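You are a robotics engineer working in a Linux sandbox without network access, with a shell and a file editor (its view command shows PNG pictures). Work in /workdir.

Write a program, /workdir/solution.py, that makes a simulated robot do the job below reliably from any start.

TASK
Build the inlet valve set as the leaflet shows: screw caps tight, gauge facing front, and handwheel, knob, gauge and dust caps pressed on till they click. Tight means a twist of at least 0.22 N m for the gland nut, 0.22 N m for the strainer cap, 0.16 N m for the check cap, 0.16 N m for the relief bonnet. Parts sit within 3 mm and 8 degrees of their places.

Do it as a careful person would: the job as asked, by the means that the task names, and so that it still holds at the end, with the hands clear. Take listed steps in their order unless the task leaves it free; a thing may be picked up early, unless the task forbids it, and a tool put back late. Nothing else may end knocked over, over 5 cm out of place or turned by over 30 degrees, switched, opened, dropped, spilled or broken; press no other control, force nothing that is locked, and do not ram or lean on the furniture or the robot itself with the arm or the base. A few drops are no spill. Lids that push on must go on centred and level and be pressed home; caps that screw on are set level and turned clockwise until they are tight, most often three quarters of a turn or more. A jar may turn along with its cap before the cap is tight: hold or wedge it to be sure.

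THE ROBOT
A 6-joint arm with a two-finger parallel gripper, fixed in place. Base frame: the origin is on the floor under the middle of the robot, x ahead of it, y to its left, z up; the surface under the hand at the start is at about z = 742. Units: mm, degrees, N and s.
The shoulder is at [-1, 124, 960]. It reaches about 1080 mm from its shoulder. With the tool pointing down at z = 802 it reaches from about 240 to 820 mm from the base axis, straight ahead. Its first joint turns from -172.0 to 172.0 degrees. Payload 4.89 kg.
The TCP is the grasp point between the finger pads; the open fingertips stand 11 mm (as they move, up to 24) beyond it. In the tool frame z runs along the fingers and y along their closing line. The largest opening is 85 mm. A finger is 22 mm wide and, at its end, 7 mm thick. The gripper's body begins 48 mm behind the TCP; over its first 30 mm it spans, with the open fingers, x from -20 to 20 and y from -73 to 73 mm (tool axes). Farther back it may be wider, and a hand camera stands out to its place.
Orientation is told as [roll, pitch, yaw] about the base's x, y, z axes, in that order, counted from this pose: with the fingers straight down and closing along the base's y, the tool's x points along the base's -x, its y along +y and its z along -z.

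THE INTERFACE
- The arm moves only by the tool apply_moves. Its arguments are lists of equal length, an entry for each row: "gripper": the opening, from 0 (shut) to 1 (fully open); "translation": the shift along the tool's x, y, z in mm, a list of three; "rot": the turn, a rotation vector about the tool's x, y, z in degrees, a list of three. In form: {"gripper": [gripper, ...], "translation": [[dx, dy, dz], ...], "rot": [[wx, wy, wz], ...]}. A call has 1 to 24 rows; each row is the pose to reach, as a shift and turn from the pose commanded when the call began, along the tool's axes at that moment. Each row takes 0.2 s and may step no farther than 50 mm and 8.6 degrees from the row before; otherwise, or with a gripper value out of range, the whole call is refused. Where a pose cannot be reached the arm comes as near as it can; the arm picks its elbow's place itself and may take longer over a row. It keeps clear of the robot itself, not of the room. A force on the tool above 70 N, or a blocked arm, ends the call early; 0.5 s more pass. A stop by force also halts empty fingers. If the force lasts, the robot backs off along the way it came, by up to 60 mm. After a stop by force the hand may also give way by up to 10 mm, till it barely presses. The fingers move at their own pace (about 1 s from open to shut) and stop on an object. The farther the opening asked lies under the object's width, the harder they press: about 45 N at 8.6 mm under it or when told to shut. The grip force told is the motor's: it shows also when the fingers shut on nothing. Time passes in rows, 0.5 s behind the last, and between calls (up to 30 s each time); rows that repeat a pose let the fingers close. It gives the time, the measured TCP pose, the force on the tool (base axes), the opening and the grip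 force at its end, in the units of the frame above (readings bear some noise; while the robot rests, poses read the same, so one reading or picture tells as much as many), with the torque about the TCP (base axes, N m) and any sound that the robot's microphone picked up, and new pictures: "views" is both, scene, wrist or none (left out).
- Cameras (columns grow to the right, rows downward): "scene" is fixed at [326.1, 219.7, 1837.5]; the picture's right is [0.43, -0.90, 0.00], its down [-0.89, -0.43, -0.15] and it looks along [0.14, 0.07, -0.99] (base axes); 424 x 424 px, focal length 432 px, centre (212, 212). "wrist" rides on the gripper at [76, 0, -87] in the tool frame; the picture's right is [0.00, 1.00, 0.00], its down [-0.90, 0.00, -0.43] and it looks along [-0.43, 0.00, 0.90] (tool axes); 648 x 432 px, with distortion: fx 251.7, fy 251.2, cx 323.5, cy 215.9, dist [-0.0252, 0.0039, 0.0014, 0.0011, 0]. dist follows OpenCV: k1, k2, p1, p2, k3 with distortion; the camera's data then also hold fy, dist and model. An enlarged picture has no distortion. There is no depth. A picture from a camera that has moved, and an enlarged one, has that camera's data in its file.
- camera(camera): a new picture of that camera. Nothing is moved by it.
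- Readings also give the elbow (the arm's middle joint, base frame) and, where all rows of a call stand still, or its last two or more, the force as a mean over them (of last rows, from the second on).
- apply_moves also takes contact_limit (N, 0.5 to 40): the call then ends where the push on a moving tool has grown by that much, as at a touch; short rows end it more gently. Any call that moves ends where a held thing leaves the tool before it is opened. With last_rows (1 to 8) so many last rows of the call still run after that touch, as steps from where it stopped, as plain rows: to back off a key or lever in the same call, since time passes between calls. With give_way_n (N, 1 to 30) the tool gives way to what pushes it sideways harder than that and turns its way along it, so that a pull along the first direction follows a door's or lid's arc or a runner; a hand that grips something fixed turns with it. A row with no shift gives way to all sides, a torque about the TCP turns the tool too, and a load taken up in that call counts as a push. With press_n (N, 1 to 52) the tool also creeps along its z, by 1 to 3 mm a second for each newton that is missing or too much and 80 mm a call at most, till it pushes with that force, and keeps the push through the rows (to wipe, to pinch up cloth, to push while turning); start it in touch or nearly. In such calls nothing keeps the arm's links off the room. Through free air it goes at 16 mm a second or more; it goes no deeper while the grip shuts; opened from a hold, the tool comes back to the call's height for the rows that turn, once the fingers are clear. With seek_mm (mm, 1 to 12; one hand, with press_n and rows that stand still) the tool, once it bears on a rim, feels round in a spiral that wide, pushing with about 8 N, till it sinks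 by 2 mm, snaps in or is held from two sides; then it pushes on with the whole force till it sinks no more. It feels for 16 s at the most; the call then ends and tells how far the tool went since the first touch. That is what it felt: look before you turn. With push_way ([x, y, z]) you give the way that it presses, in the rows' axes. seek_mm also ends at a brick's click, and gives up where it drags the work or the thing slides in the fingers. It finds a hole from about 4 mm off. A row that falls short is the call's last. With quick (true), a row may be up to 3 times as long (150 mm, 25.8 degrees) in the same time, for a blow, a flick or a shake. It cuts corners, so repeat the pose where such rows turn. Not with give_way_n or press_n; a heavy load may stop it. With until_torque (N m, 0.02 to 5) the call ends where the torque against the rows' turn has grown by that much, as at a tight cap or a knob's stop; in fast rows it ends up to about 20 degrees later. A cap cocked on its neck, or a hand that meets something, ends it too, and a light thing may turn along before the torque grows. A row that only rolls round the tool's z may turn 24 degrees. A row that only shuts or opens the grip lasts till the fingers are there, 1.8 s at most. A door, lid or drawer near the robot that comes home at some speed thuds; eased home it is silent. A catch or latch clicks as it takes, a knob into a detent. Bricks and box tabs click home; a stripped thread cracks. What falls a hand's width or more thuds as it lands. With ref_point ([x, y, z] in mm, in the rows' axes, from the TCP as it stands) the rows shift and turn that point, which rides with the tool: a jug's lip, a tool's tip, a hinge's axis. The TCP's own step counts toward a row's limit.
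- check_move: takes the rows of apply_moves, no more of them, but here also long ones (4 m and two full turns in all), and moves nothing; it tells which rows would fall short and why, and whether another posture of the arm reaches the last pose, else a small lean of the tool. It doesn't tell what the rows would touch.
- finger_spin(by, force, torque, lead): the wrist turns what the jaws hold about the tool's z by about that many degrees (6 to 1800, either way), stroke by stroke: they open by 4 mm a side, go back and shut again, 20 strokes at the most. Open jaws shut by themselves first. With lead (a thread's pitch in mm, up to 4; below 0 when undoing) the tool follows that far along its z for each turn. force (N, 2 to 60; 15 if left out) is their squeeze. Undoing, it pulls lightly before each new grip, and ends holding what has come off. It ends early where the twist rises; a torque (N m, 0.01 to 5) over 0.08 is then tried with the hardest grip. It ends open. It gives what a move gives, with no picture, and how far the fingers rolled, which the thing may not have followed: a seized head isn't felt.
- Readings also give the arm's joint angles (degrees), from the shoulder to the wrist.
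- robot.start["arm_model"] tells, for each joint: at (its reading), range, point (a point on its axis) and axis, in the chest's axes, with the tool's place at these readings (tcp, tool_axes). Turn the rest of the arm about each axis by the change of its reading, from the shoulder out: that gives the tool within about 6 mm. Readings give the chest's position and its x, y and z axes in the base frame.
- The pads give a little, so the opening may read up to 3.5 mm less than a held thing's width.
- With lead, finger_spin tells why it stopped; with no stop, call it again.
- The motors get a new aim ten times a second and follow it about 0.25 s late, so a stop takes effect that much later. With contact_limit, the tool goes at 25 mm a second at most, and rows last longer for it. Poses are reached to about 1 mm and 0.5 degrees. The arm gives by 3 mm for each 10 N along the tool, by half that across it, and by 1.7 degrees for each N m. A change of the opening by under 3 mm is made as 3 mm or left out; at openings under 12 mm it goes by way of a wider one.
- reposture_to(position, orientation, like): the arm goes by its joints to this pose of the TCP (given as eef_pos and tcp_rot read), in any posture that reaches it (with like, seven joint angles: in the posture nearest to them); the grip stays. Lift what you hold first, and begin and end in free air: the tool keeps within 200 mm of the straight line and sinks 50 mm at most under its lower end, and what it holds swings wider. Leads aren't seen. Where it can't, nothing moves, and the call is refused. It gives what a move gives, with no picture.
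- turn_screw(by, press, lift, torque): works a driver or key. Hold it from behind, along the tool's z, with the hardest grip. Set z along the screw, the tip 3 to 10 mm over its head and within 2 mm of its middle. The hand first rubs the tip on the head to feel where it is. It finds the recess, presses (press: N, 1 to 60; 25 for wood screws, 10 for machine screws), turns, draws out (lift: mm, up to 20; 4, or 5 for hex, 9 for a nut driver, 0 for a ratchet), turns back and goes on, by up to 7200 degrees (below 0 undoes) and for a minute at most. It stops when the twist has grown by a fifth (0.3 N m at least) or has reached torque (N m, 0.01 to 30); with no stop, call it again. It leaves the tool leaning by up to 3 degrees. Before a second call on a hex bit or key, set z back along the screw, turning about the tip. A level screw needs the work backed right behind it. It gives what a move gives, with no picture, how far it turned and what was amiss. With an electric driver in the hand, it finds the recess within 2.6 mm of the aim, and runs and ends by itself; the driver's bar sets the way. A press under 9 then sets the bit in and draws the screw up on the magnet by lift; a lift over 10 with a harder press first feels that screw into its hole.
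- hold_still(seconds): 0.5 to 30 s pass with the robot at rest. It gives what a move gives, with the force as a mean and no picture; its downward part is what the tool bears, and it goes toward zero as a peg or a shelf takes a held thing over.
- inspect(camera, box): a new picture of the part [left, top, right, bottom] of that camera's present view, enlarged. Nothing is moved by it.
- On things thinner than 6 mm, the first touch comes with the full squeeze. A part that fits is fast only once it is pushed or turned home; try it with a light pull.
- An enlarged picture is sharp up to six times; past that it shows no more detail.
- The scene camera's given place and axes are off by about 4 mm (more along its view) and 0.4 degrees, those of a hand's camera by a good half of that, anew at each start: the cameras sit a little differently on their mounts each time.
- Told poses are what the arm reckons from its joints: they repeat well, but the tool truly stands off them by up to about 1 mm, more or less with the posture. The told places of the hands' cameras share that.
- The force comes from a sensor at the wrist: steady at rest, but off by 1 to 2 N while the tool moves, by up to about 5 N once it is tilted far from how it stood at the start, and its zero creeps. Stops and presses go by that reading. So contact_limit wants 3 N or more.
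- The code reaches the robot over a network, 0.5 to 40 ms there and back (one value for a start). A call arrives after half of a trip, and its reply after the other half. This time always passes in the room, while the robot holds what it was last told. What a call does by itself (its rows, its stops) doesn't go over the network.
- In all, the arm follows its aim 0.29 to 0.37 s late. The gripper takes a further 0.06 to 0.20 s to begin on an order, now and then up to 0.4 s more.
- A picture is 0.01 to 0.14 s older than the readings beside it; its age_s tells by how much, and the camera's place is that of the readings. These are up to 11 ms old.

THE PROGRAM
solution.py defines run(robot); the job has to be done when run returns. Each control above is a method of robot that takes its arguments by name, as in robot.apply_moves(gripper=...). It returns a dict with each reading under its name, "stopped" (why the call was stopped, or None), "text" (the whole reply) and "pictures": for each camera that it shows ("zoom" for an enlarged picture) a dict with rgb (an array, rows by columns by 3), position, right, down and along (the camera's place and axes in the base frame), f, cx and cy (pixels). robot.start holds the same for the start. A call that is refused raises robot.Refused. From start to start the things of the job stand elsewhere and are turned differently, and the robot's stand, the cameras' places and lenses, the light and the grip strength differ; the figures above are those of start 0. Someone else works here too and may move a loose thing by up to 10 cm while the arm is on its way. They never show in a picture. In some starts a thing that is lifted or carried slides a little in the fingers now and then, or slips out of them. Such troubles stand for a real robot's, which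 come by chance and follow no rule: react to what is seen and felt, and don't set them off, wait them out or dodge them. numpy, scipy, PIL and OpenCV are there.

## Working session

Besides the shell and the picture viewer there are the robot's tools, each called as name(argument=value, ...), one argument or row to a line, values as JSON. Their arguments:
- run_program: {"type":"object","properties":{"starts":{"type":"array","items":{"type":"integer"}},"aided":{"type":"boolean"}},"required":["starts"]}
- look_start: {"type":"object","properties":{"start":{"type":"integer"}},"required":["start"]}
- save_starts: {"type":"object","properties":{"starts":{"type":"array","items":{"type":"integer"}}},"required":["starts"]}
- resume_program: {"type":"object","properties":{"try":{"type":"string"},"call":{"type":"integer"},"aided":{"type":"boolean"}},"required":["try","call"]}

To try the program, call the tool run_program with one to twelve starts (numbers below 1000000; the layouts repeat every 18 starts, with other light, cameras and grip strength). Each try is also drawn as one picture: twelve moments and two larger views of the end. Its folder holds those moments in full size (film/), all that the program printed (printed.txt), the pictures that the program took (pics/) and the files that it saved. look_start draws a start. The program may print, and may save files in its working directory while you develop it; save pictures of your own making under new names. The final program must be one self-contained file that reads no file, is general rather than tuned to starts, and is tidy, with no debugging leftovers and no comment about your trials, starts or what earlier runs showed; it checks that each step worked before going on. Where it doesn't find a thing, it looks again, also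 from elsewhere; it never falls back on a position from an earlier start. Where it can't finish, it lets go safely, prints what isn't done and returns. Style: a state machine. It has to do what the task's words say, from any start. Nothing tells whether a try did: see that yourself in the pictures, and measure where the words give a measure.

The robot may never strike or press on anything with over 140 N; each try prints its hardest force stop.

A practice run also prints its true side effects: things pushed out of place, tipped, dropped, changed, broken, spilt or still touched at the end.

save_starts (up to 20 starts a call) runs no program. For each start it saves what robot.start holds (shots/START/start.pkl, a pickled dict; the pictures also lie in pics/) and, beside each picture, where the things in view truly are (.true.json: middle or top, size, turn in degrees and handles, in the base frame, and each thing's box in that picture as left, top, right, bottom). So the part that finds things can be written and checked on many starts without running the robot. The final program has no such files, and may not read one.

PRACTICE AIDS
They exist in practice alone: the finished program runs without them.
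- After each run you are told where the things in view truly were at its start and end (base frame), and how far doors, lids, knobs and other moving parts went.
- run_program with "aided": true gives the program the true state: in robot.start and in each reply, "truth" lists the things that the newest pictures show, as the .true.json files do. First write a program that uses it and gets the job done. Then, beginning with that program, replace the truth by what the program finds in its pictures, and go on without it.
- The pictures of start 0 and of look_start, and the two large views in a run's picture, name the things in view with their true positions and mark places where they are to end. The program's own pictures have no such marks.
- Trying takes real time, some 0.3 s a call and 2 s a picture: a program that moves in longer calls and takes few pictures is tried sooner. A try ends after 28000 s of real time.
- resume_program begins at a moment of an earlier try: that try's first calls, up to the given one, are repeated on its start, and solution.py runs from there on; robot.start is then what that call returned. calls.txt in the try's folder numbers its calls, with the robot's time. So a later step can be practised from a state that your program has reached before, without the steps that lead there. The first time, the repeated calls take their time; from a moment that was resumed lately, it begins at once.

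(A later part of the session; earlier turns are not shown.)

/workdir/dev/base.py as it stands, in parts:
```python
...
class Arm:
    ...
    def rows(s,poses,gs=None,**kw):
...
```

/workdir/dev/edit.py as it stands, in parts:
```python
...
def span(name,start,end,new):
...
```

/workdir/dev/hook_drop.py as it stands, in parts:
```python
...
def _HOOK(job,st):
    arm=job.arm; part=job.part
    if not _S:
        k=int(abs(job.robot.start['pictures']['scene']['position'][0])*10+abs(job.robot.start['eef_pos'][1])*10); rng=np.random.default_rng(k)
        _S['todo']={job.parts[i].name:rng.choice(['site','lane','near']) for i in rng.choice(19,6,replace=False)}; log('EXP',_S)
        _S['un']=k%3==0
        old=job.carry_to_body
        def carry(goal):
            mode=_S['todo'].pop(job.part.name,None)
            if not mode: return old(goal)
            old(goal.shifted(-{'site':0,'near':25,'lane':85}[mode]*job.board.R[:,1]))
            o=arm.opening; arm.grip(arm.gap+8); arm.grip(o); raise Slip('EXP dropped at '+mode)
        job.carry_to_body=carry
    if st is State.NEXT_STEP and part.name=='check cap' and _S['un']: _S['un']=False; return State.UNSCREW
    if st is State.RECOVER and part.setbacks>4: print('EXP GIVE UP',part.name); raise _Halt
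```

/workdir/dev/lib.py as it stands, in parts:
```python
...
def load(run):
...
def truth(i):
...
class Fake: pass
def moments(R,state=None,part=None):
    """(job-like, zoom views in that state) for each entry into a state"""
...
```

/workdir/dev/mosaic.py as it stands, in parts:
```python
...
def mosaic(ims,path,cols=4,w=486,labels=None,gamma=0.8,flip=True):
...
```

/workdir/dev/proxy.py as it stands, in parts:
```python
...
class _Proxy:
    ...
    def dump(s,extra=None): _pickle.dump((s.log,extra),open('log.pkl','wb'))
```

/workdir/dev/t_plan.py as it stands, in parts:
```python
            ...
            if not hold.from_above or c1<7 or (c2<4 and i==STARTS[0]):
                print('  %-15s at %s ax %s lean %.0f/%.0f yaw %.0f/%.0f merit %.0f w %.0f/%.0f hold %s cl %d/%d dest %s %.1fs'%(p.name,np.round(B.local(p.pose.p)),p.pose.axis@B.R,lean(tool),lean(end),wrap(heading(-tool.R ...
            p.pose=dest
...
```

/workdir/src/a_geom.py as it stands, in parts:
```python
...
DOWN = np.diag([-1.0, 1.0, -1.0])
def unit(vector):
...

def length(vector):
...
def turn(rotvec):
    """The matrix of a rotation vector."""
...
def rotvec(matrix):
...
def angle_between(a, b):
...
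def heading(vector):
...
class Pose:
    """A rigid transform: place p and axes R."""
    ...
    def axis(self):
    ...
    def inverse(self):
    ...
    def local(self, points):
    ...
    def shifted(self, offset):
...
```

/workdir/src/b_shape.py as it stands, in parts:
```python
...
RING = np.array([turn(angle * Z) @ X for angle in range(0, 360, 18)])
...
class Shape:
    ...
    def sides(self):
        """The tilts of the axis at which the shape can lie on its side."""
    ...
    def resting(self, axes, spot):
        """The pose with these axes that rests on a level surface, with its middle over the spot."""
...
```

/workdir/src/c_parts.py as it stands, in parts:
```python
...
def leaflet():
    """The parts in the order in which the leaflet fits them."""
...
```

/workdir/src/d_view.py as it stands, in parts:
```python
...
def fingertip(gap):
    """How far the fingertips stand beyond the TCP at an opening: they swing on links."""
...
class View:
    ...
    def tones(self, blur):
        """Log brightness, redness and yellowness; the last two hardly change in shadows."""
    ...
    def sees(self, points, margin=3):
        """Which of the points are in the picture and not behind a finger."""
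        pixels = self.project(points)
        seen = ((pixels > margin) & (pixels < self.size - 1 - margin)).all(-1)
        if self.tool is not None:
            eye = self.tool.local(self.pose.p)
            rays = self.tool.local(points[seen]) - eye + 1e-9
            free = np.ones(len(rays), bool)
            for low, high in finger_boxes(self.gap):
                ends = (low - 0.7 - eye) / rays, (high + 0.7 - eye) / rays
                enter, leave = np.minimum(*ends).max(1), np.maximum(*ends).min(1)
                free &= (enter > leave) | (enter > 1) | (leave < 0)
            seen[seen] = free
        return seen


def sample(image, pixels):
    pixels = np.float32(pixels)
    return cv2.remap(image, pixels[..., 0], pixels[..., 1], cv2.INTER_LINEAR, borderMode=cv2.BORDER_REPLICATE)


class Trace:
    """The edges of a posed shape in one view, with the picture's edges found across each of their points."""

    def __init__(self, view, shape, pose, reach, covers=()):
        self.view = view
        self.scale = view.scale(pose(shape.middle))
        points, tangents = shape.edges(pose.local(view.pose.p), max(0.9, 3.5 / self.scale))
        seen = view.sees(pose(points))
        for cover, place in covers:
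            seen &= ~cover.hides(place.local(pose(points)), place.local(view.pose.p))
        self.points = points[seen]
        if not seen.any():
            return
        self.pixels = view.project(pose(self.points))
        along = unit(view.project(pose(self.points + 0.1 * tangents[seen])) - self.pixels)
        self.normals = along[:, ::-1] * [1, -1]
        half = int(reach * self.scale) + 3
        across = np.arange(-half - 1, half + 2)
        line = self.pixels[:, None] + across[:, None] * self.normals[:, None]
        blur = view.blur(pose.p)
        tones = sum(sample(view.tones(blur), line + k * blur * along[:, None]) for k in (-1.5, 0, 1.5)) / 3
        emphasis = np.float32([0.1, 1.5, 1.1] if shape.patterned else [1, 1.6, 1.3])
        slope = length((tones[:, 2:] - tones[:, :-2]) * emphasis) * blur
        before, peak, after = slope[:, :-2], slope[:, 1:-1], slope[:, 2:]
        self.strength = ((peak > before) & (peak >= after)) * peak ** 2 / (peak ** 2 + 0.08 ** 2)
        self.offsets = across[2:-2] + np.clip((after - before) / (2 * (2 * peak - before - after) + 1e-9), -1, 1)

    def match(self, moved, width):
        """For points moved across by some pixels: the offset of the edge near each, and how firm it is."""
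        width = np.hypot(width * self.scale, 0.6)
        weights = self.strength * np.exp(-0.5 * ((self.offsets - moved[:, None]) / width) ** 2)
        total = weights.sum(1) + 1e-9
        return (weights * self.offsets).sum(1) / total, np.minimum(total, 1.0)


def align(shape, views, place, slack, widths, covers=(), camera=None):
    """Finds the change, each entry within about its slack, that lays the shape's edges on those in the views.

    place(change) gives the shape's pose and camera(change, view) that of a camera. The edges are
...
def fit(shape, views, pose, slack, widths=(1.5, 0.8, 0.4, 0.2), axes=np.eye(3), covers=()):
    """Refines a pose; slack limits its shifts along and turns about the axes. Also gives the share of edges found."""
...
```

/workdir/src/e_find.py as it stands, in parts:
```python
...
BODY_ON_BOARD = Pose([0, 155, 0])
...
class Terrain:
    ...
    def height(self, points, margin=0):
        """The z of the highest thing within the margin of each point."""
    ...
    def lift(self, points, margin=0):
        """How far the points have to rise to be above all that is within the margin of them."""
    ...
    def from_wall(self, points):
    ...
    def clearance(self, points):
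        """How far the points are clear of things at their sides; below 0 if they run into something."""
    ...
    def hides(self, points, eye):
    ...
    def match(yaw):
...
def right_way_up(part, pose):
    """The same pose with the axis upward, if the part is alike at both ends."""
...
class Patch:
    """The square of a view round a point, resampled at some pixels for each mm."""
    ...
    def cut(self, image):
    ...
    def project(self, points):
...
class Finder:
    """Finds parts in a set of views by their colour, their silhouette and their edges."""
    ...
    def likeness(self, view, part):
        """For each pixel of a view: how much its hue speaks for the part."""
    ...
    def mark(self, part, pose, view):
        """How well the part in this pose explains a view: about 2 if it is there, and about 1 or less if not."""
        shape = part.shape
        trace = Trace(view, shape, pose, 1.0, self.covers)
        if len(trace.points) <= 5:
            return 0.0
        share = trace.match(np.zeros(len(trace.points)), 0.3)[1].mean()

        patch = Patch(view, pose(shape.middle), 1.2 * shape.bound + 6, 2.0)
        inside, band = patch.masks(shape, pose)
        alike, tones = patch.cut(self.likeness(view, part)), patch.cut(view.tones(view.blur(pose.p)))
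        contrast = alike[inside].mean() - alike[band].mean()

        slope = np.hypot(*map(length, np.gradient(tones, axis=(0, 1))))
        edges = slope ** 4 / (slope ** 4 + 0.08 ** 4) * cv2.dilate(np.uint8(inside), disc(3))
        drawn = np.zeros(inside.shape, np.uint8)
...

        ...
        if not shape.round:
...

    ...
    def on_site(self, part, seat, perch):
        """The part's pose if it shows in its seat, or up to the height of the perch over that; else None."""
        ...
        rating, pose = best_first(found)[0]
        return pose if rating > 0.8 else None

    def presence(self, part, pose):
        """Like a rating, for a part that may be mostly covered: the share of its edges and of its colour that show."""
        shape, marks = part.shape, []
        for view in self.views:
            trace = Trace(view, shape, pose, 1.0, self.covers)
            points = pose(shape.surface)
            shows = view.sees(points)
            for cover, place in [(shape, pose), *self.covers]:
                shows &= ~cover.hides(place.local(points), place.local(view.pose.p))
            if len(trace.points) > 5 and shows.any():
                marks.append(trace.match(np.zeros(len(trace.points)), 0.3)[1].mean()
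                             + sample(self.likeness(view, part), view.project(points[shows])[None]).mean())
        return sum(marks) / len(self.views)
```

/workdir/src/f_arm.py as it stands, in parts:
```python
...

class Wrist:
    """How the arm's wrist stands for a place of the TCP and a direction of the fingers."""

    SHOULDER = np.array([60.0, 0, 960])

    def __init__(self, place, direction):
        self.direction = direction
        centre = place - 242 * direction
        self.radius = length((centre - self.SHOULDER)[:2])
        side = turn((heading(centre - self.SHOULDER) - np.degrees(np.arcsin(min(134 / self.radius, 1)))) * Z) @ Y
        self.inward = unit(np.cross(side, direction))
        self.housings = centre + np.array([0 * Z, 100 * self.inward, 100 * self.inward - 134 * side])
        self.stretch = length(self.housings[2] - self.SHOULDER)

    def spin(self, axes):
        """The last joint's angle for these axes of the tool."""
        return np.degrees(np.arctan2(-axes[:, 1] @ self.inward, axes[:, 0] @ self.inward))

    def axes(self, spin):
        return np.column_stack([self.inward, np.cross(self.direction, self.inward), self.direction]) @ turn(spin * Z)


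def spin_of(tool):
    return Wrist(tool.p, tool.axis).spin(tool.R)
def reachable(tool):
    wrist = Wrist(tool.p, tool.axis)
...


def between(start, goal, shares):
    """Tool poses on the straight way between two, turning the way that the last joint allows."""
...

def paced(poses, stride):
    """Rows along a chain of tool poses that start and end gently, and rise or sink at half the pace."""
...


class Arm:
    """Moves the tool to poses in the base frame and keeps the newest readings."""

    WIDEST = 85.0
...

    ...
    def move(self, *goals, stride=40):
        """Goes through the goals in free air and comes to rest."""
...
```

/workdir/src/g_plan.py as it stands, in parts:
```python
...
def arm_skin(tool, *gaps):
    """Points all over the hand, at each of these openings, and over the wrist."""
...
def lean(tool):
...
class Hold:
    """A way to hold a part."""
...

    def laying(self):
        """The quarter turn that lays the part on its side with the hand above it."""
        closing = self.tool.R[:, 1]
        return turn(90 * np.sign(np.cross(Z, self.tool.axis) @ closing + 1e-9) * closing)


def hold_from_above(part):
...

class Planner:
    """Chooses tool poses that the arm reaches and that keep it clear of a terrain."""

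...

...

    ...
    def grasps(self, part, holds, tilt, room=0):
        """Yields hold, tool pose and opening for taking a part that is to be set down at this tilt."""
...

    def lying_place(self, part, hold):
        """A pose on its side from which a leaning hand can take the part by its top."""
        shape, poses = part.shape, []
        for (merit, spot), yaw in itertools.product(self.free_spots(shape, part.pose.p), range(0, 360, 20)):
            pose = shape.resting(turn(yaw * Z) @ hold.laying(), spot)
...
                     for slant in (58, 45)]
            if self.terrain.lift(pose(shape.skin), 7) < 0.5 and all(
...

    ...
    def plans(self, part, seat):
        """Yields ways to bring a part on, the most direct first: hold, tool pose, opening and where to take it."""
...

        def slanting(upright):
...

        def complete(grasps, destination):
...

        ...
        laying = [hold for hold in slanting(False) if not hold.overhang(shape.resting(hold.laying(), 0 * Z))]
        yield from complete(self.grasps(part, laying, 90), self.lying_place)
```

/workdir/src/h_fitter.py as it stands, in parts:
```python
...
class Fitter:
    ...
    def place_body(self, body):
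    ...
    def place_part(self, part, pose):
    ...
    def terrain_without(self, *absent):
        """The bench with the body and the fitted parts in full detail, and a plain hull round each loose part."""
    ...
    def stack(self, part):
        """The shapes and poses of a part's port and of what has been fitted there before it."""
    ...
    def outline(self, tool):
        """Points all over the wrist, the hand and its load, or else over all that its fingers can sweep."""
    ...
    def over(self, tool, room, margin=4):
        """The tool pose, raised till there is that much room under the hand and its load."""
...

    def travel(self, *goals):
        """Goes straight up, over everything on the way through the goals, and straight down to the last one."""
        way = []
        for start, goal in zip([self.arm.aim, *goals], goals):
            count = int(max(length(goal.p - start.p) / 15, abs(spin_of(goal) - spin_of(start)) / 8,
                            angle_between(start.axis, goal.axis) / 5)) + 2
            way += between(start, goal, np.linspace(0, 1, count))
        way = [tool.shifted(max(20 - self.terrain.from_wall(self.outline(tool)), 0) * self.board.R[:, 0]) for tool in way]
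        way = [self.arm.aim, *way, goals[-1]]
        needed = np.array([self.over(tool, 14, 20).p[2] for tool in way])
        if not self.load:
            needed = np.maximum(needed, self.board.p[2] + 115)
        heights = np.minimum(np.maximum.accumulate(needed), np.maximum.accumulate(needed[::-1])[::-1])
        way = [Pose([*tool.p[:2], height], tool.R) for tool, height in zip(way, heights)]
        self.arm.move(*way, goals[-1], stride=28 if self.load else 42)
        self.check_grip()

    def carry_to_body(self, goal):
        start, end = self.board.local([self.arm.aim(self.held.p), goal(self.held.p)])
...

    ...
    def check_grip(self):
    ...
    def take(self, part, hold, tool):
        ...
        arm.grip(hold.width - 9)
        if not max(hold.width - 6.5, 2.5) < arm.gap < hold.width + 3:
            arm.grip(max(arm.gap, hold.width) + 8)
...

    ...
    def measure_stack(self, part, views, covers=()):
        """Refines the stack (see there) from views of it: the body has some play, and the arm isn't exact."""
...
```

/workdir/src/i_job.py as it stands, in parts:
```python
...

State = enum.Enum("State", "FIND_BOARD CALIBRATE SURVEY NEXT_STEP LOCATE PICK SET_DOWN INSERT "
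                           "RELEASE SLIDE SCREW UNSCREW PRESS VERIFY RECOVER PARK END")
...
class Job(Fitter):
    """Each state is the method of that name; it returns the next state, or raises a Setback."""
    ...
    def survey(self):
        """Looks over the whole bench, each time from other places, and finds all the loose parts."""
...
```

```bash
cd /workdir && cat > /tmp/e7.py <<'E'
from dev.edit import *
span('f_','class Wrist:','    def spin(self','''class Wrist:
    """How the arm and its wrist stand for a place of the TCP and a direction of the fingers."""

    SHOULDER = np.array([60.0, 0, 960])
    UPPER_ARM, FOREARM = 425, 392

    def __init__(self, place, direction):
        self.direction = direction
        centre = place - 242 * direction
        outward = (centre - self.SHOULDER) * [1, 1, 0]
        self.radius, self.outward = length(outward), unit(outward)
        side = turn((90 - np.degrees(np.arcsin(min(134 / self.radius, 1)))) * Z) @ self.outward
        self.inward = unit(np.cross(side, direction))
        self.housings = centre + np.array([0 * Z, 100 * self.inward, 100 * self.inward - 134 * side])
        self.stretch = length(self.housings[2] - self.SHOULDER)

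    def cramped(self):
        """Whether the arm would fold up too tightly, or lean back toward the robot's mast."""
        cosine = (self.UPPER_ARM ** 2 + self.stretch ** 2 - self.FOREARM ** 2) / (2 * self.UPPER_ARM * self.stretch)
        backward = np.degrees(np.arccos(min(cosine, 1))) - angle_between(self.housings[2] - self.SHOULDER, Z)
        return self.radius < 265 or self.stretch < 160 or backward > 14

''')
sub('f_','return wrist.radius > 265 and 160 < wrist.stretch < 790 and abs(wrist.spin(tool.R)) < 168','''return wrist.stretch < 790 and abs(wrist.spin(tool.R)) < 168 and not wrist.cramped()


def uncramped(tool):
    """The tool pose, taken as far from the robot as the arm needs."""
    while (wrist := Wrist(tool.p, tool.axis)).cramped():
        tool = tool.shifted(4 * wrist.outward)
    return tool''')
span('f_','def paced(','class Arm','''def waypoints(poses):
    """A chain of tool poses, filled in with small steps."""
    way = [poses[0]]
    for start, goal in zip(poses, poses[1:]):
        count = max(length(goal.p - start.p) / 15, abs(spin_of(goal) - spin_of(start)) / 8,
                    angle_between(start.axis, goal.axis) / 3)
        way += between(start, goal, np.linspace(0, 1, int(count) + 2)[1:])
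    return way


def paced(poses, stride):
    """Rows along a chain of tool poses that start and end gently, and rise or sink at half the pace."""
    def effort(start, goal):
        turned = max(length(rotvec(goal.R @ start.R.T)), abs(spin_of(goal) - spin_of(start)))
        return max(length((goal.p - start.p) * [1, 1, 2]) / stride, turned / 7, 1e-6)

    way = waypoints(poses)
    marks = np.cumsum([0, *map(effort, way, way[1:])])
    speeds = np.convolve(np.ones(int(marks[-1]) + 1), np.ones(3))
    places = np.interp(np.cumsum(speeds)[:-1] / speeds.sum() * marks[-1], marks, np.arange(len(way)))
    return [between(way[int(place)], way[int(place) + 1], [place % 1])[0] for place in places] + [way[-1]] * 2


''')
span('h_','    def travel(self','    def carry_to_body','''    def travel(self, *goals):
        """Goes straight up, over everything on the way through the goals, and straight down to the last one."""
        start, end = self.arm.aim, goals[-1]
        way = [tool.shifted(max(20 - self.terrain.from_wall(self.outline(tool)), 0) * self.board.R[:, 0])
               for tool in map(uncramped, waypoints([start, *goals]))]
        way = [start, *way, end]
        needed = np.array([self.over(tool, 14, 20).p[2] for tool in way])
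        if not self.load:
            needed = np.maximum(needed, self.board.p[2] + 115)
        heights = np.minimum(np.maximum.accumulate(needed), np.maximum.accumulate(needed[::-1])[::-1])
        way = [Pose([*tool.p[:2], height], tool.R) for tool, height in zip(way, heights)]
        self.arm.move(*way, end, stride=28 if self.load else 42)
        self.check_grip()

''')
E
./py /tmp/e7.py; cat > dev/t_ver.py <<'E'
from dev.lib import *
import os
out=[]
def terms(F,part,pose):
    shape=part.shape; o=[]
    for view in F.views:
        tr=Trace(view,shape,pose,1.0,F.covers); points=pose(shape.surface); shows=view.sees(points)
        for cover,place in [(shape,pose),*F.covers]: shows&=~cover.hides(place.local(points),place.local(view.pose.p))
        if not(len(tr.points)>5 and shows.any()): o.append([0,0,0,0]); continue
        h=[]
        for c,pl in F.covers:
            t=Trace(view,c,pl,1.0,[e for e in F.covers if e[0] is not c])
            if len(t.points): h+=list(t.match(np.zeros(len(t.points)),.3)[1][shape.hides(pose.local(pl(t.points)),pose.local(view.pose.p))])
        o.append([tr.match(np.zeros(len(tr.points)),.3)[1].mean(),sample(F.likeness(view,part),view.project(points[shows])[None]).mean(),np.mean(h) if h else 0,len(h)])
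    return np.mean(o,0)
for run in sys.argv[2:]:
    R=Run(run); cal=None
    for j in moments(R,'VERIFY'):
        if len(j.ns)!=2: continue
        if cal is None: c=list(moments(R,'CALIBRATE'))[-1]; c.mount=j.mount; cal=c.get()
        V=j.get(); later=[p for p in j.parts[j.parts.index(j.part)+1:] if p.site==j.part.site]
        cases=[(j.part,V,1)]+[(p,V,0) for p in later[:1]]
        if len(j.stack(j.part))==1:
            W=[v for v in cal if v.sees(j.seat(j.part).p+15*Z+14*RING).all()][-2:]
            if W: cases.append((j.part,W,0))
        if j.part.setbacks: continue
        j.part.pose=j.seat(j.part)
        for part,V,pos in cases:
            seat=j.seat(part); T=j.terrain_without(part); stack=j.measure_stack(part,V,[(part.shape,seat)]); seat=Pose([*stack[0][1].p[:2],seat.p[2]],seat.R)
            F=Finder(V,T,j.cast,stack)
            pose,_=fit(part.shape,V,seat,[.7,.7,.7,1,1,3],(1,.5,.25),covers=stack)
            out.append((part.name,pos,terms(F,part,pose)))
pickle.dump(out,open(sys.argv[1],'wb'))
E
./py dev/t_ver.py /tmp/v1.pkl 014_start{2,4,5,8} & ./py dev/t_ver.py /tmp/v2.pkl 014_start{11,12,13,15}; wait; cat > dev/t_ver2.py <<'E'
from dev.lib import *
o=pickle.load(open('/tmp/v1.pkl','rb'))+pickle.load(open('/tmp/v2.pkl','rb'))
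for p in leaflet():
    s='%-16s'%p.name
    for pos in(1,0):
        A=np.array([t for n,q,t in o if n==p.name and q==pos])
        if len(A): s+=' | '+' '.join('%2.0f-%2.0f'%(100*c.min(),100*c.max()) for c in [*A.T[:3],A[:,0]+A[:,1],A[:,0]+A[:,1]-A[:,2]])+' n%d'%A[:,3].mean()
    print(s)
E
./py dev/t_ver2.py
```

```text
seat bush        | 65-76 72-81 15-22 141-151 126-135 n32 | 32-43  0- 0 34-43 32-43 -4- 4 n21
strainer basket  | 78-89 52-70 33-41 141-153 100-115 n152 | 34-44  0- 0 59-73 34-44 -35--25 n95
check poppet     | 62-73 91-96  4-10 154-166 150-160 n42 | 33-56  0- 0 42-56 33-56 -9- 0 n35
relief piston    | 76-85 97-99 13-29 175-183 151-163 n73 | 22-36  3- 6 44-57 25-41 -30--16 n51
tap spindle      | 66-75 56-57 13-30 122-132 102-114 n280 | 31-38 14-17 44-70 45-54 -15- 1 n287
filter seal      | 59-84 49-83 20-47 108-157 60-134 n221 | 65-73  0- 0 78-87 65-73 -16--12 n214
gauge seal       | 79-86 79-84 14-23 159-168 140-151 n300 | 36-58  0- 0 58-70 36-58 -22--9 n184
check spring     | 35-45 91-95 44-56 130-138 81-89 n126 | 14-21 62-70 42-58 77-91 22-48 n131
relief spring    | 63-77 61-77 33-44 131-153 87-112 n106 | 23-35 14-17 64-82 38-53 -39--23 n112
spring collar    | 68-77 52-57 24-33 125-132 96-106 n196 | 33-42 36-39 53-69 71-80  6-19 n192
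gland nut        | 73-83 50-53 10-20 124-136 112-121 n599 | 35-50 39-40 65-84 75-90 -3-12 n639
strainer cap     | 68-82 76-83 13-30 151-161 128-144 n677 | 31-42 24-28 51-82 58-67 -17- 9 n700
check cap        | 64-75 87-93  6-10 156-164 149-156 n697 | 28-42 31-34 59-72 61-76 -2- 6 n721
relief bonnet    | 53-70 55-59 10-20 111-127 101-110 n767 | 28-37 44-47 69-77 74-84  2-14 n894
handwheel        | 79-86 94-96  8-17 173-181 158-171 n332 |  7-21  0- 0 61-77  7-21 -65--46 n333
test knob        | 82-88 95-97 16-32 178-184 152-163 n321 | 14-24  0- 0 44-59 14-24 -41--27 n305
pressure gauge   | 65-76 82-88 20-28 153-163 128-139 n315 | 17-27 16-18 48-66 34-45 -26--10 n316
blue dust cap    | 64-76 93-98  8-23 157-169 140-154 n283 | 31-39 21-41 57-70 55-78 -7-15 n222
red dust cap     | 65-72 95-97  8-20 160-169 148-155 n283 | 29-39 43-52 66-81 75-87  2-14 n221
```

```bash
cd /workdir && cat > /tmp/e8.py <<'E'
from dev.edit import *
sub('d_','''        return (weights * self.offsets).sum(1) / total, np.minimum(total, 1.0)
''','''        return (weights * self.offsets).sum(1) / total, np.minimum(total, 1.0)

    def firmness(self):
        """How firm the picture's edge is right at each of the points."""
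        return self.match(np.zeros(len(self.points)), 0.3)[1] if len(self.points) else np.zeros(0)
''','''        seen = view.sees(pose(points))
        for cover, place in covers:
            seen &= ~cover.hides(place.local(pose(points)), place.local(view.pose.p))
''','''        seen = view.shows(pose(points), covers)
''','''        return seen


def sample''','''        return seen

    def shows(self, points, covers):
        """Which of the points are seen, and hidden by none of the covers (each a thing and its pose)."""
        seen = self.sees(points)
        for cover, place in covers:
            seen &= ~cover.hides(place.local(points), place.local(self.pose.p))
        return seen


def sample''')
sub('e_','share = trace.match(np.zeros(len(trace.points)), 0.3)[1].mean()\n','share = trace.firmness().mean()\n','rating > 0.8 else','rating > 0.65 else')
span('e_','    def presence(self',None,'''    def presence(self, part, pose):
        """Like a rating, for a part that may be mostly covered: 1 or more if it is there, and about 0 if not.

        Its edges and its colour speak for it; edges that it should hide speak against it.
        """
        shape, marks = part.shape, []
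        for view in self.views:
            edges = Trace(view, shape, pose, 1.0, self.covers).firmness()
            points = pose(shape.surface)
            points = points[view.shows(points, [(shape, pose), *self.covers])]
            if len(edges) <= 5 or not len(points):
                continue
            colour = sample(self.likeness(view, part), view.project(points)[None]).mean()
            if shape.patterned:
                lines = view.project(points[:, None] + np.linspace(-1.5, 1.5, 7)[:, None] * pose.axis)
                colour *= np.mean(np.ptp(sample(view.tones(0.8)[..., 0], lines), axis=1) > 0.15) ** 2
            unhidden = []
            for cover, place in self.covers:
                trace = Trace(view, cover, place, 1.0, [entry for entry in self.covers if entry[0] is not cover])
                unhidden += list(trace.firmness()[~view.shows(place(trace.points), [(shape, pose)])])
            marks.append(edges.mean() + colour - np.mean(unhidden or 0))
        return sum(marks) / len(self.views)


''')
E
./py /tmp/e8.py; cat > dev/t_ver.py <<'E'
from dev.lib import *
import os
out=[]; got=[]; op=Finder.presence
def np_(s,p,q): got.append(op(s,p,q)); return got[-1]
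Finder.presence=np_
names=sys.argv[2].split(',')
for run in sys.argv[3:]:
    R=Run(run)
    for j in moments(R,'VERIFY'):
        if len(j.ns)!=2 or j.part.setbacks: continue
        later=[p for p in j.parts[j.parts.index(j.part)+1:] if p.site==j.part.site]
        j.part.pose=j.seat(j.part)
        for part,pos in [(j.part,1)]+[(p,0) for p in later[:1]]:
            j.part.done=not pos
            if not any(n in part.name for n in names): continue
            V=j.get(); seat=j.seat(part); T=j.terrain_without(part); stack=j.measure_stack(part,V,[(part.shape,seat)]); seat=Pose([*stack[0][1].p[:2],seat.p[2]],seat.R)
            got.clear(); Finder(V,T,j.cast,stack).on_site(part,seat,max(T.lift(seat(part.shape.bulk)),0))
            out.append((part.name,pos,got[0],max(got[1:])))
for n,q in sorted({o[:2] for o in out}): print(n,q,' '.join('%.0f/%.0f'%(100*o[2],100*o[3]) for o in out if o[:2]==(n,q)))
E
./py dev/t_ver.py x 'k spring,f spring' 014_start{2,4,5,8} 018_start0 > /tmp/a.txt & ./py dev/t_ver.py x 'k spring,f spring' 014_start{11,12,13,15} 018_start{7,9}; wait; cat /tmp/a.txt; ./py - <<'E'
from dev.lib import *
import os
D={}
for d in glob.glob('runs/01[4-8]*'):
    R=Run(os.path.basename(d))
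    for j in moments(R,'INSERT'):
        if j.held.axis[2]<-.99: D.setdefault(j.part.name,[]).append(R.by[j.n][3]['finger_gap']-hold_from_above(j.part).width)
print('; '.join('%s %.1f %.1f'%(k,min(v),max(v)) for k,v in D.items()))
E
```

```text
check spring 0 -31/-25 -24/-9 -22/-7 -26/-10 -31/-14
check spring 1 42/41 37/25 40/40 43/41 26/22 37/38 27/24
relief spring 0 -53/-46 -45/-42 -39/-35 -46/-42 -42/-39
relief spring 1 53/56 47/50 46/54 39/39 39/43
check spring 0 -35/-21 -23/-10 -24/-11 -13/-7 -40/-31 -38/-27
check spring 1 33/34 44/45 24/30 32/33 29/28
relief spring 0 -40/-32 -40/-37 -39/-34 -42/-38 -46/-39 -45/-40
relief spring 1 50/50 45/46 40/43 44/46 40/40
strainer basket -2.0 -0.2; filter seal -1.3 -0.2; seat bush -0.7 -0.1; check poppet -0.1 0.2; relief piston -0.1 0.2; tap spindle 0.1 0.3; gauge seal -1.3 -0.4; check spring -5.5 0.3; relief spring -1.0 0.3; spring collar -1.3 0.1; gland nut -0.8 0.4; strainer cap -0.5 -0.3; check cap -0.8 -0.1; relief bonnet -0.4 0.1; handwheel -1.0 -0.8; test knob -0.8 0.1; pressure gauge 0.0 0.1; blue dust cap -0.4 0.1; red dust cap -0.9 -0.3
```

```bash
cd /workdir && sed -i 's/axis=1) > 0.15) \*\* 2/axis=1) > 0.05)/' src/e_find.py && (./py dev/t_ver.py x 'k spring,f spring' 014_start{2,4,5,8} 018_start0 > /tmp/a.txt & ./py dev/t_ver.py x 'k spring,f spring' 014_start{11,12,13,15} 018_start{7,9}; wait; cat /tmp/a.txt); ./py - <<'E'
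from dev.lib import *
ims=[]
for r in('014_start2','018_start0','018_start6'):
    j=list(moments(Run(r),'VERIFY','check spring'))[0]
    for v in j.get():
        p=Patch(v,j.seat(j.part).p+15*Z,22,6); ims.append(p.cut(v.rgb))
mosaic(ims,'/workdir/pics/m.png',6,250)
E
```

```text
check spring 0 1/13 13/29 15/37 13/34 12/30
check spring 1 80/81 83/73 82/74 80/79 83/80 85/84 80/79
relief spring 0 -44/-38 -36/-32 -31/-27 -36/-31 -31/-28
relief spring 1 98/103 95/98 95/97 80/81 86/91
check spring 0 4/19 11/30 8/27 25/40 -3/12 -2/10
check spring 1 82/83 77/77 81/73 85/86 83/83
relief spring 0 -30/-22 -30/-27 -32/-27 -32/-27 -37/-30 -35/-30
relief spring 1 102/101 93/92 99/95 89/90 82/81
```

View /workdir/pics/m.png

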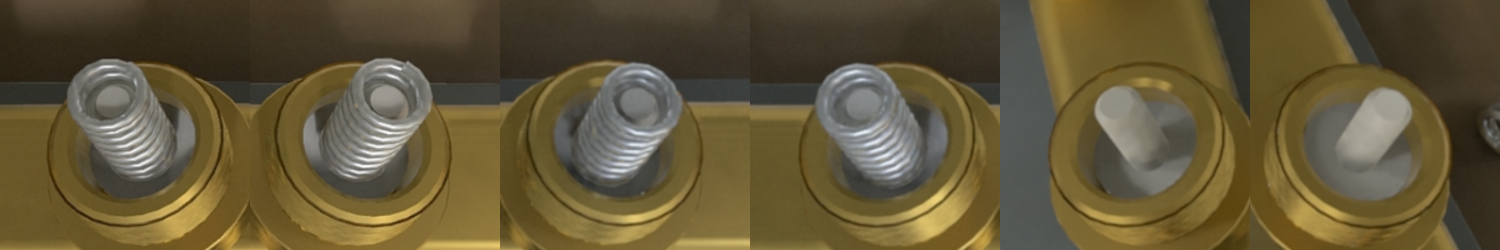

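```bash
cd /workdir && cat > /tmp/e9.py <<'E'
from dev.edit import *
sub('e_','rating > 0.65 else','rating > 0.58 else')
sub('h_','max(hold.width - 6.5, 2.5) < arm.gap','hold.width - 4.5 < arm.gap')
sub('g_','''    def laying(self):
        """The quarter turn that lays the part on its side with the hand above it."""
''','''    def upright(self):
        """The part's axes when the fingers point straight down."""
        return DOWN @ self.tool.R.T

    def laying(self):
        """The part's axes when it lies on its side with the hand above it."""
''','''class Planner:''','''def end_holds(shape):
    """Holds that take a lying part by its two ends."""
    holds = []
    for side, aside in itertools.product((90, -90), (0, -4, 4, -7, 7)) if shape.round else ():
        axes = turn(side * Z) @ turn(90 * X)
        tool = Pose(shape.middle - axes @ [aside, 0, fingertip(shape.height) - 3], axes)
        holds.append(Hold(tool, shape.height, -abs(aside)))
    return holds


class Planner:''','''    def lying_place(self, part, hold):
        """A pose on its side from which a leaning hand can take the part by its top."""''','''    def lying_place(self, part, hold, axes):
        """A pose on the board, tilted like axes(hold), from which a leaning hand can take the part by its top."""''',
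'@ hold.laying(), spot)','@ axes(hold), spot)',
'''            later = [Pose(spot + 26 * Z + 25 * pose.axis, turn(heading(pose.axis) * Z) @ turn(slant * Y) @ DOWN)
                     for slant in (58, 45)]''','''            later = [Pose(spot, turn(heading(pose.axis) * Z)) @ Pose([25, 0, 26], turn(slant * Y) @ DOWN)
                     for slant in (58, 45)]''',
'''laying, 90), self.lying_place)
''','''laying, 90), functools.partial(self.lying_place, axes=Hold.laying))
        shifting = end_holds(shape) + [hold for hold in slanting(False) if lean(hold.tool) > 178]
        yield from complete(self.grasps(part, shifting, 90), functools.partial(self.lying_place, axes=Hold.upright))
''')
E
./py /tmp/e9.py; ./py - <<'E'
from dev.lib import *
for r,nm in((1,'strainer basket'),(6,'relief spring'),(0,'gland nut')):
    R=Run('018_start%d'%r); j=list(moments(R,'PICK',nm))[-1]; p=j.part
    if r==0: p.pose=p.shape.resting(turn(175*X),j.body([-139.2,-46.5,5]))
    T=j.terrain_without(p); print(nm,j.body.local(p.pose(p.shape.middle)),p.pose.axis@j.body.R)
    for k in range(5):
        t0=time.time(); plan=next(Planner(T).plans(p,j.seat(p)),None)
        if not plan: print('  none'); break
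        h,t,o,d=plan; print('  w',h.width,o,'lean %.0f'%lean(t),T.clearance(arm_skin(t,h.width,o)),j.board.local(d.p),d.axis,'%.1f'%(time.time()-t0)); p.pose=right_way_up(p,d)
        if length(d.p-j.seat(p).p)<1: break
E
```

```text
strainer basket [-66.95 -46.46  14.76] [0.01 1.   0.  ]
  none
relief spring [34.05 35.   13.09] [0.98 0.21 0.  ]
  w 32.8 46.8 lean 15 2 [-46.07  48.26   8.1 ] [ 0.64 -0.77 -0.  ] 5.6
  w 16.2 30.2 lean 40 7 [15.   15.    9.25] [0. 0. 1.] 0.6
  w 16.2 30.2 lean 0 12 [ 66. 155.  58.] [0. 0. 1.] 0.0
gland nut [-139.2   -46.5    20.79] [ 0.07 -0.05 -1.  ]
  w 39.599999999999994 53.599999999999994 lean 46 4 [-153.51   38.34   19.9 ] [-0.94  0.34  0.  ] 8.3
  w 39.599999999999994 53.599999999999994 lean 45 12 [-165.   30.    0.] [0. 0. 1.] 0.3
  w 39.599999999999994 53.599999999999994 lean 0 12 [-132.   155.    51.3] [0. 0. 1.] 0.0
```

```bash
cd /workdir && cat > dev/t_move.py <<'E'
from dev.lib import *
import dev.lib as L
P=pickle.load(open('dev/poses.pkl','rb')); rng=np.random.default_rng(int(sys.argv[1])); rand=int(sys.argv[2])
L.fit=lambda shape,views,pose,*a,**k:(pose,1.)
class FF:
    def __init__(s,*a): pass
    def mark(s,*a): return 2
    def candidates(s,p,sp,e): return [(2,e[0])]
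    def on_site(s,p,seat,perch): return seat
    def sort_out(s,parts): return {p:p.pose for p in parts}
L.Finder=FF; L.colour_cast=lambda *a:0
for i in [int(a) for a in sys.argv[3:]]:
    poses,B0=P[i if i in P else rng.choice(STARTS)]; B0=Pose(*B0); B=B0 if i in P else truth(i)[0]
    j=Job.__new__(Job); j.parts=leaflet(); j.load=j.held=None; j.surveys=j.attempts=0; j.cast=0
    for p,q in zip(j.parts,poses): p.pose=B@B0.inverse()@Pose(*q)
    j.place_body(B@BODY_ON_BOARD); a=j.arm=Arm.__new__(Arm); a.pose=a.aim=Pose([350.9,292.6,1111.8],DOWN); a.gap=a.opening=85; a.force=np.zeros(3)
    j.eye=Fake(); j.eye.on_tool=Pose([76,0,-87]); j.eye.zoom=j.eye.close_up=j.eye.panorama=lambda *a:None
    j.check_grip=j.measure_load=lambda:None; bad={}; rows=[0]
    def note(k,v): bad[k]=max(bad.get(k,-1e9),round(v,1))
    def follow(poses,**k):
        prev=a.aim; a.gap=a.opening+9 if (j.load or taking[0]) else a.opening; rows[0]+=len(poses)
        for p in poses:
            w=Wrist(p.p,p.axis); d=length(rotvec(p.R@prev.R.T))
            if d>8.2: note('rot',d)
            if length(p.p-prev.p)>49: note('step',length(p.p-prev.p))
            if w.stretch>805: note('stretch',w.stretch)
            if abs(spin_of(p))>173: note('spin',abs(spin_of(p)))
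            if w.cramped(): 
                c=length(uncramped(p).p-p.p)
                if c>12.5: note('cramped',c)
            o=arm_skin(p,a.gap)
            if T.lift(o)>0.1: note('hit',T.lift(o))
            if T.from_wall(o)<0: note('wall',-T.from_wall(o))
            prev=p
        a.aim=a.pose=poses[-1]
    a.follow=follow; taking=[0]
    def take(part,hold,tool):
        a.pose=a.aim=tool; a.opening=hold.width-9; a.gap=hold.width; j.load=part; j.held=hold.tool.inverse(); j.place_part(part,None)
    j.take=take
    def feel(rise,**k):
        a.pose=a.aim=j.destination@j.held.inverse() if rise<0 else a.aim.shifted(rise*Z)
    a.feel=feel
    def lower(level,al): a.pose=a.aim=Pose([*a.aim.p[:2],level],a.aim.R)
    j.lower=lower
    T=j.terrain; j.part=j.parts[0]
    for k in range(4): j.survey()
    print('start',i,'survey',bad)
    for p in j.parts:
        j.part=p; j.attempts=0; T=j.terrain_without(p)
        if rand or j.board.local(p.pose.p)[1]>262:
            tilt=rng.choice([0,*p.shape.sides(),*p.shape.sides(),180]) if p.shape.height>9 else 0
            while 1:
                spot=B([rng.uniform(-420,420),rng.uniform(-160,200),0]); spot[2]=T.height(spot)
                p.pose=right_way_up(p,p.shape.resting(turn(rng.uniform(0,360)*Z)@turn(tilt*X),spot))
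                if spot[2]<B.p[2]+.5 and T.lift(p.pose(p.shape.bulk),7)<.5: break
        j.terrain=j.terrain_without(); st=State.LOCATE; at=np.round(B.local(p.pose.p)),p.pose.axis@B.R
        try:
            while st is not State.NEXT_STEP:
                if st in(State.SCREW,State.PRESS,State.SLIDE): st=State.RELEASE; p.fastened=True
                bad.clear(); n=getattr(j,st.name.lower())()
                if bad: print('  ',p.name,st.name,*at,bad)
                st=n
        except Setback as e: print('  ',p.name,st.name,*at,e); j.load=None
        p.done=True; j.place_part(p,j.seat(p))
    print('  rows',rows,flush=True)
E
(./py dev/t_move.py 0 0 18 20 22 26 29 30 31 32 33 34 > /tmp/a.txt 2>&1 &) ; timeout 560 ./py dev/t_move.py 0 1 2 3 7 10; cat /tmp/a.txt
```

```text
start 2 survey {}
  rows [3184]
start 3 survey {}
  rows [2816]
start 7 survey {}
   gauge seal PICK [  10. -151.  -12.] [0. 0. 1.] {'cramped': np.float64(32.0)}
   relief spring PICK [  49. -156.  -12.] [0. 0. 1.] {'cramped': np.float64(36.0)}
  rows [3075]
start 10 survey {}
  rows [3027]
start 18 survey {}
  rows [2120]
start 20 survey {}
  rows [1923]
start 22 survey {}
  rows [1886]
start 26 survey {}
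  rows [2005]
start 29 survey {}
  rows [2102]
start 30 survey {}
  rows [2086]
start 31 survey {}
  rows [2168]
start 32 survey {}
  rows [1950]
```

```bash
cd /workdir && sed -i "s/\['site','lane','near'\]/['site','lane','near','front']/; s/'lane':85}/'lane':85,'front':50}/; s/rng.choice(19,6,/rng.choice(19,4,/; s/default_rng(k)/default_rng(k+1)/; s/k%3==0/k%2==0/" dev/hook_drop.py && ./build hook=dev/hook_drop.py; cat /tmp/a.txt | tail -4
```

```text
start 32 survey {}
  rows [1950]
start 33 survey {}
  rows [2065]
```

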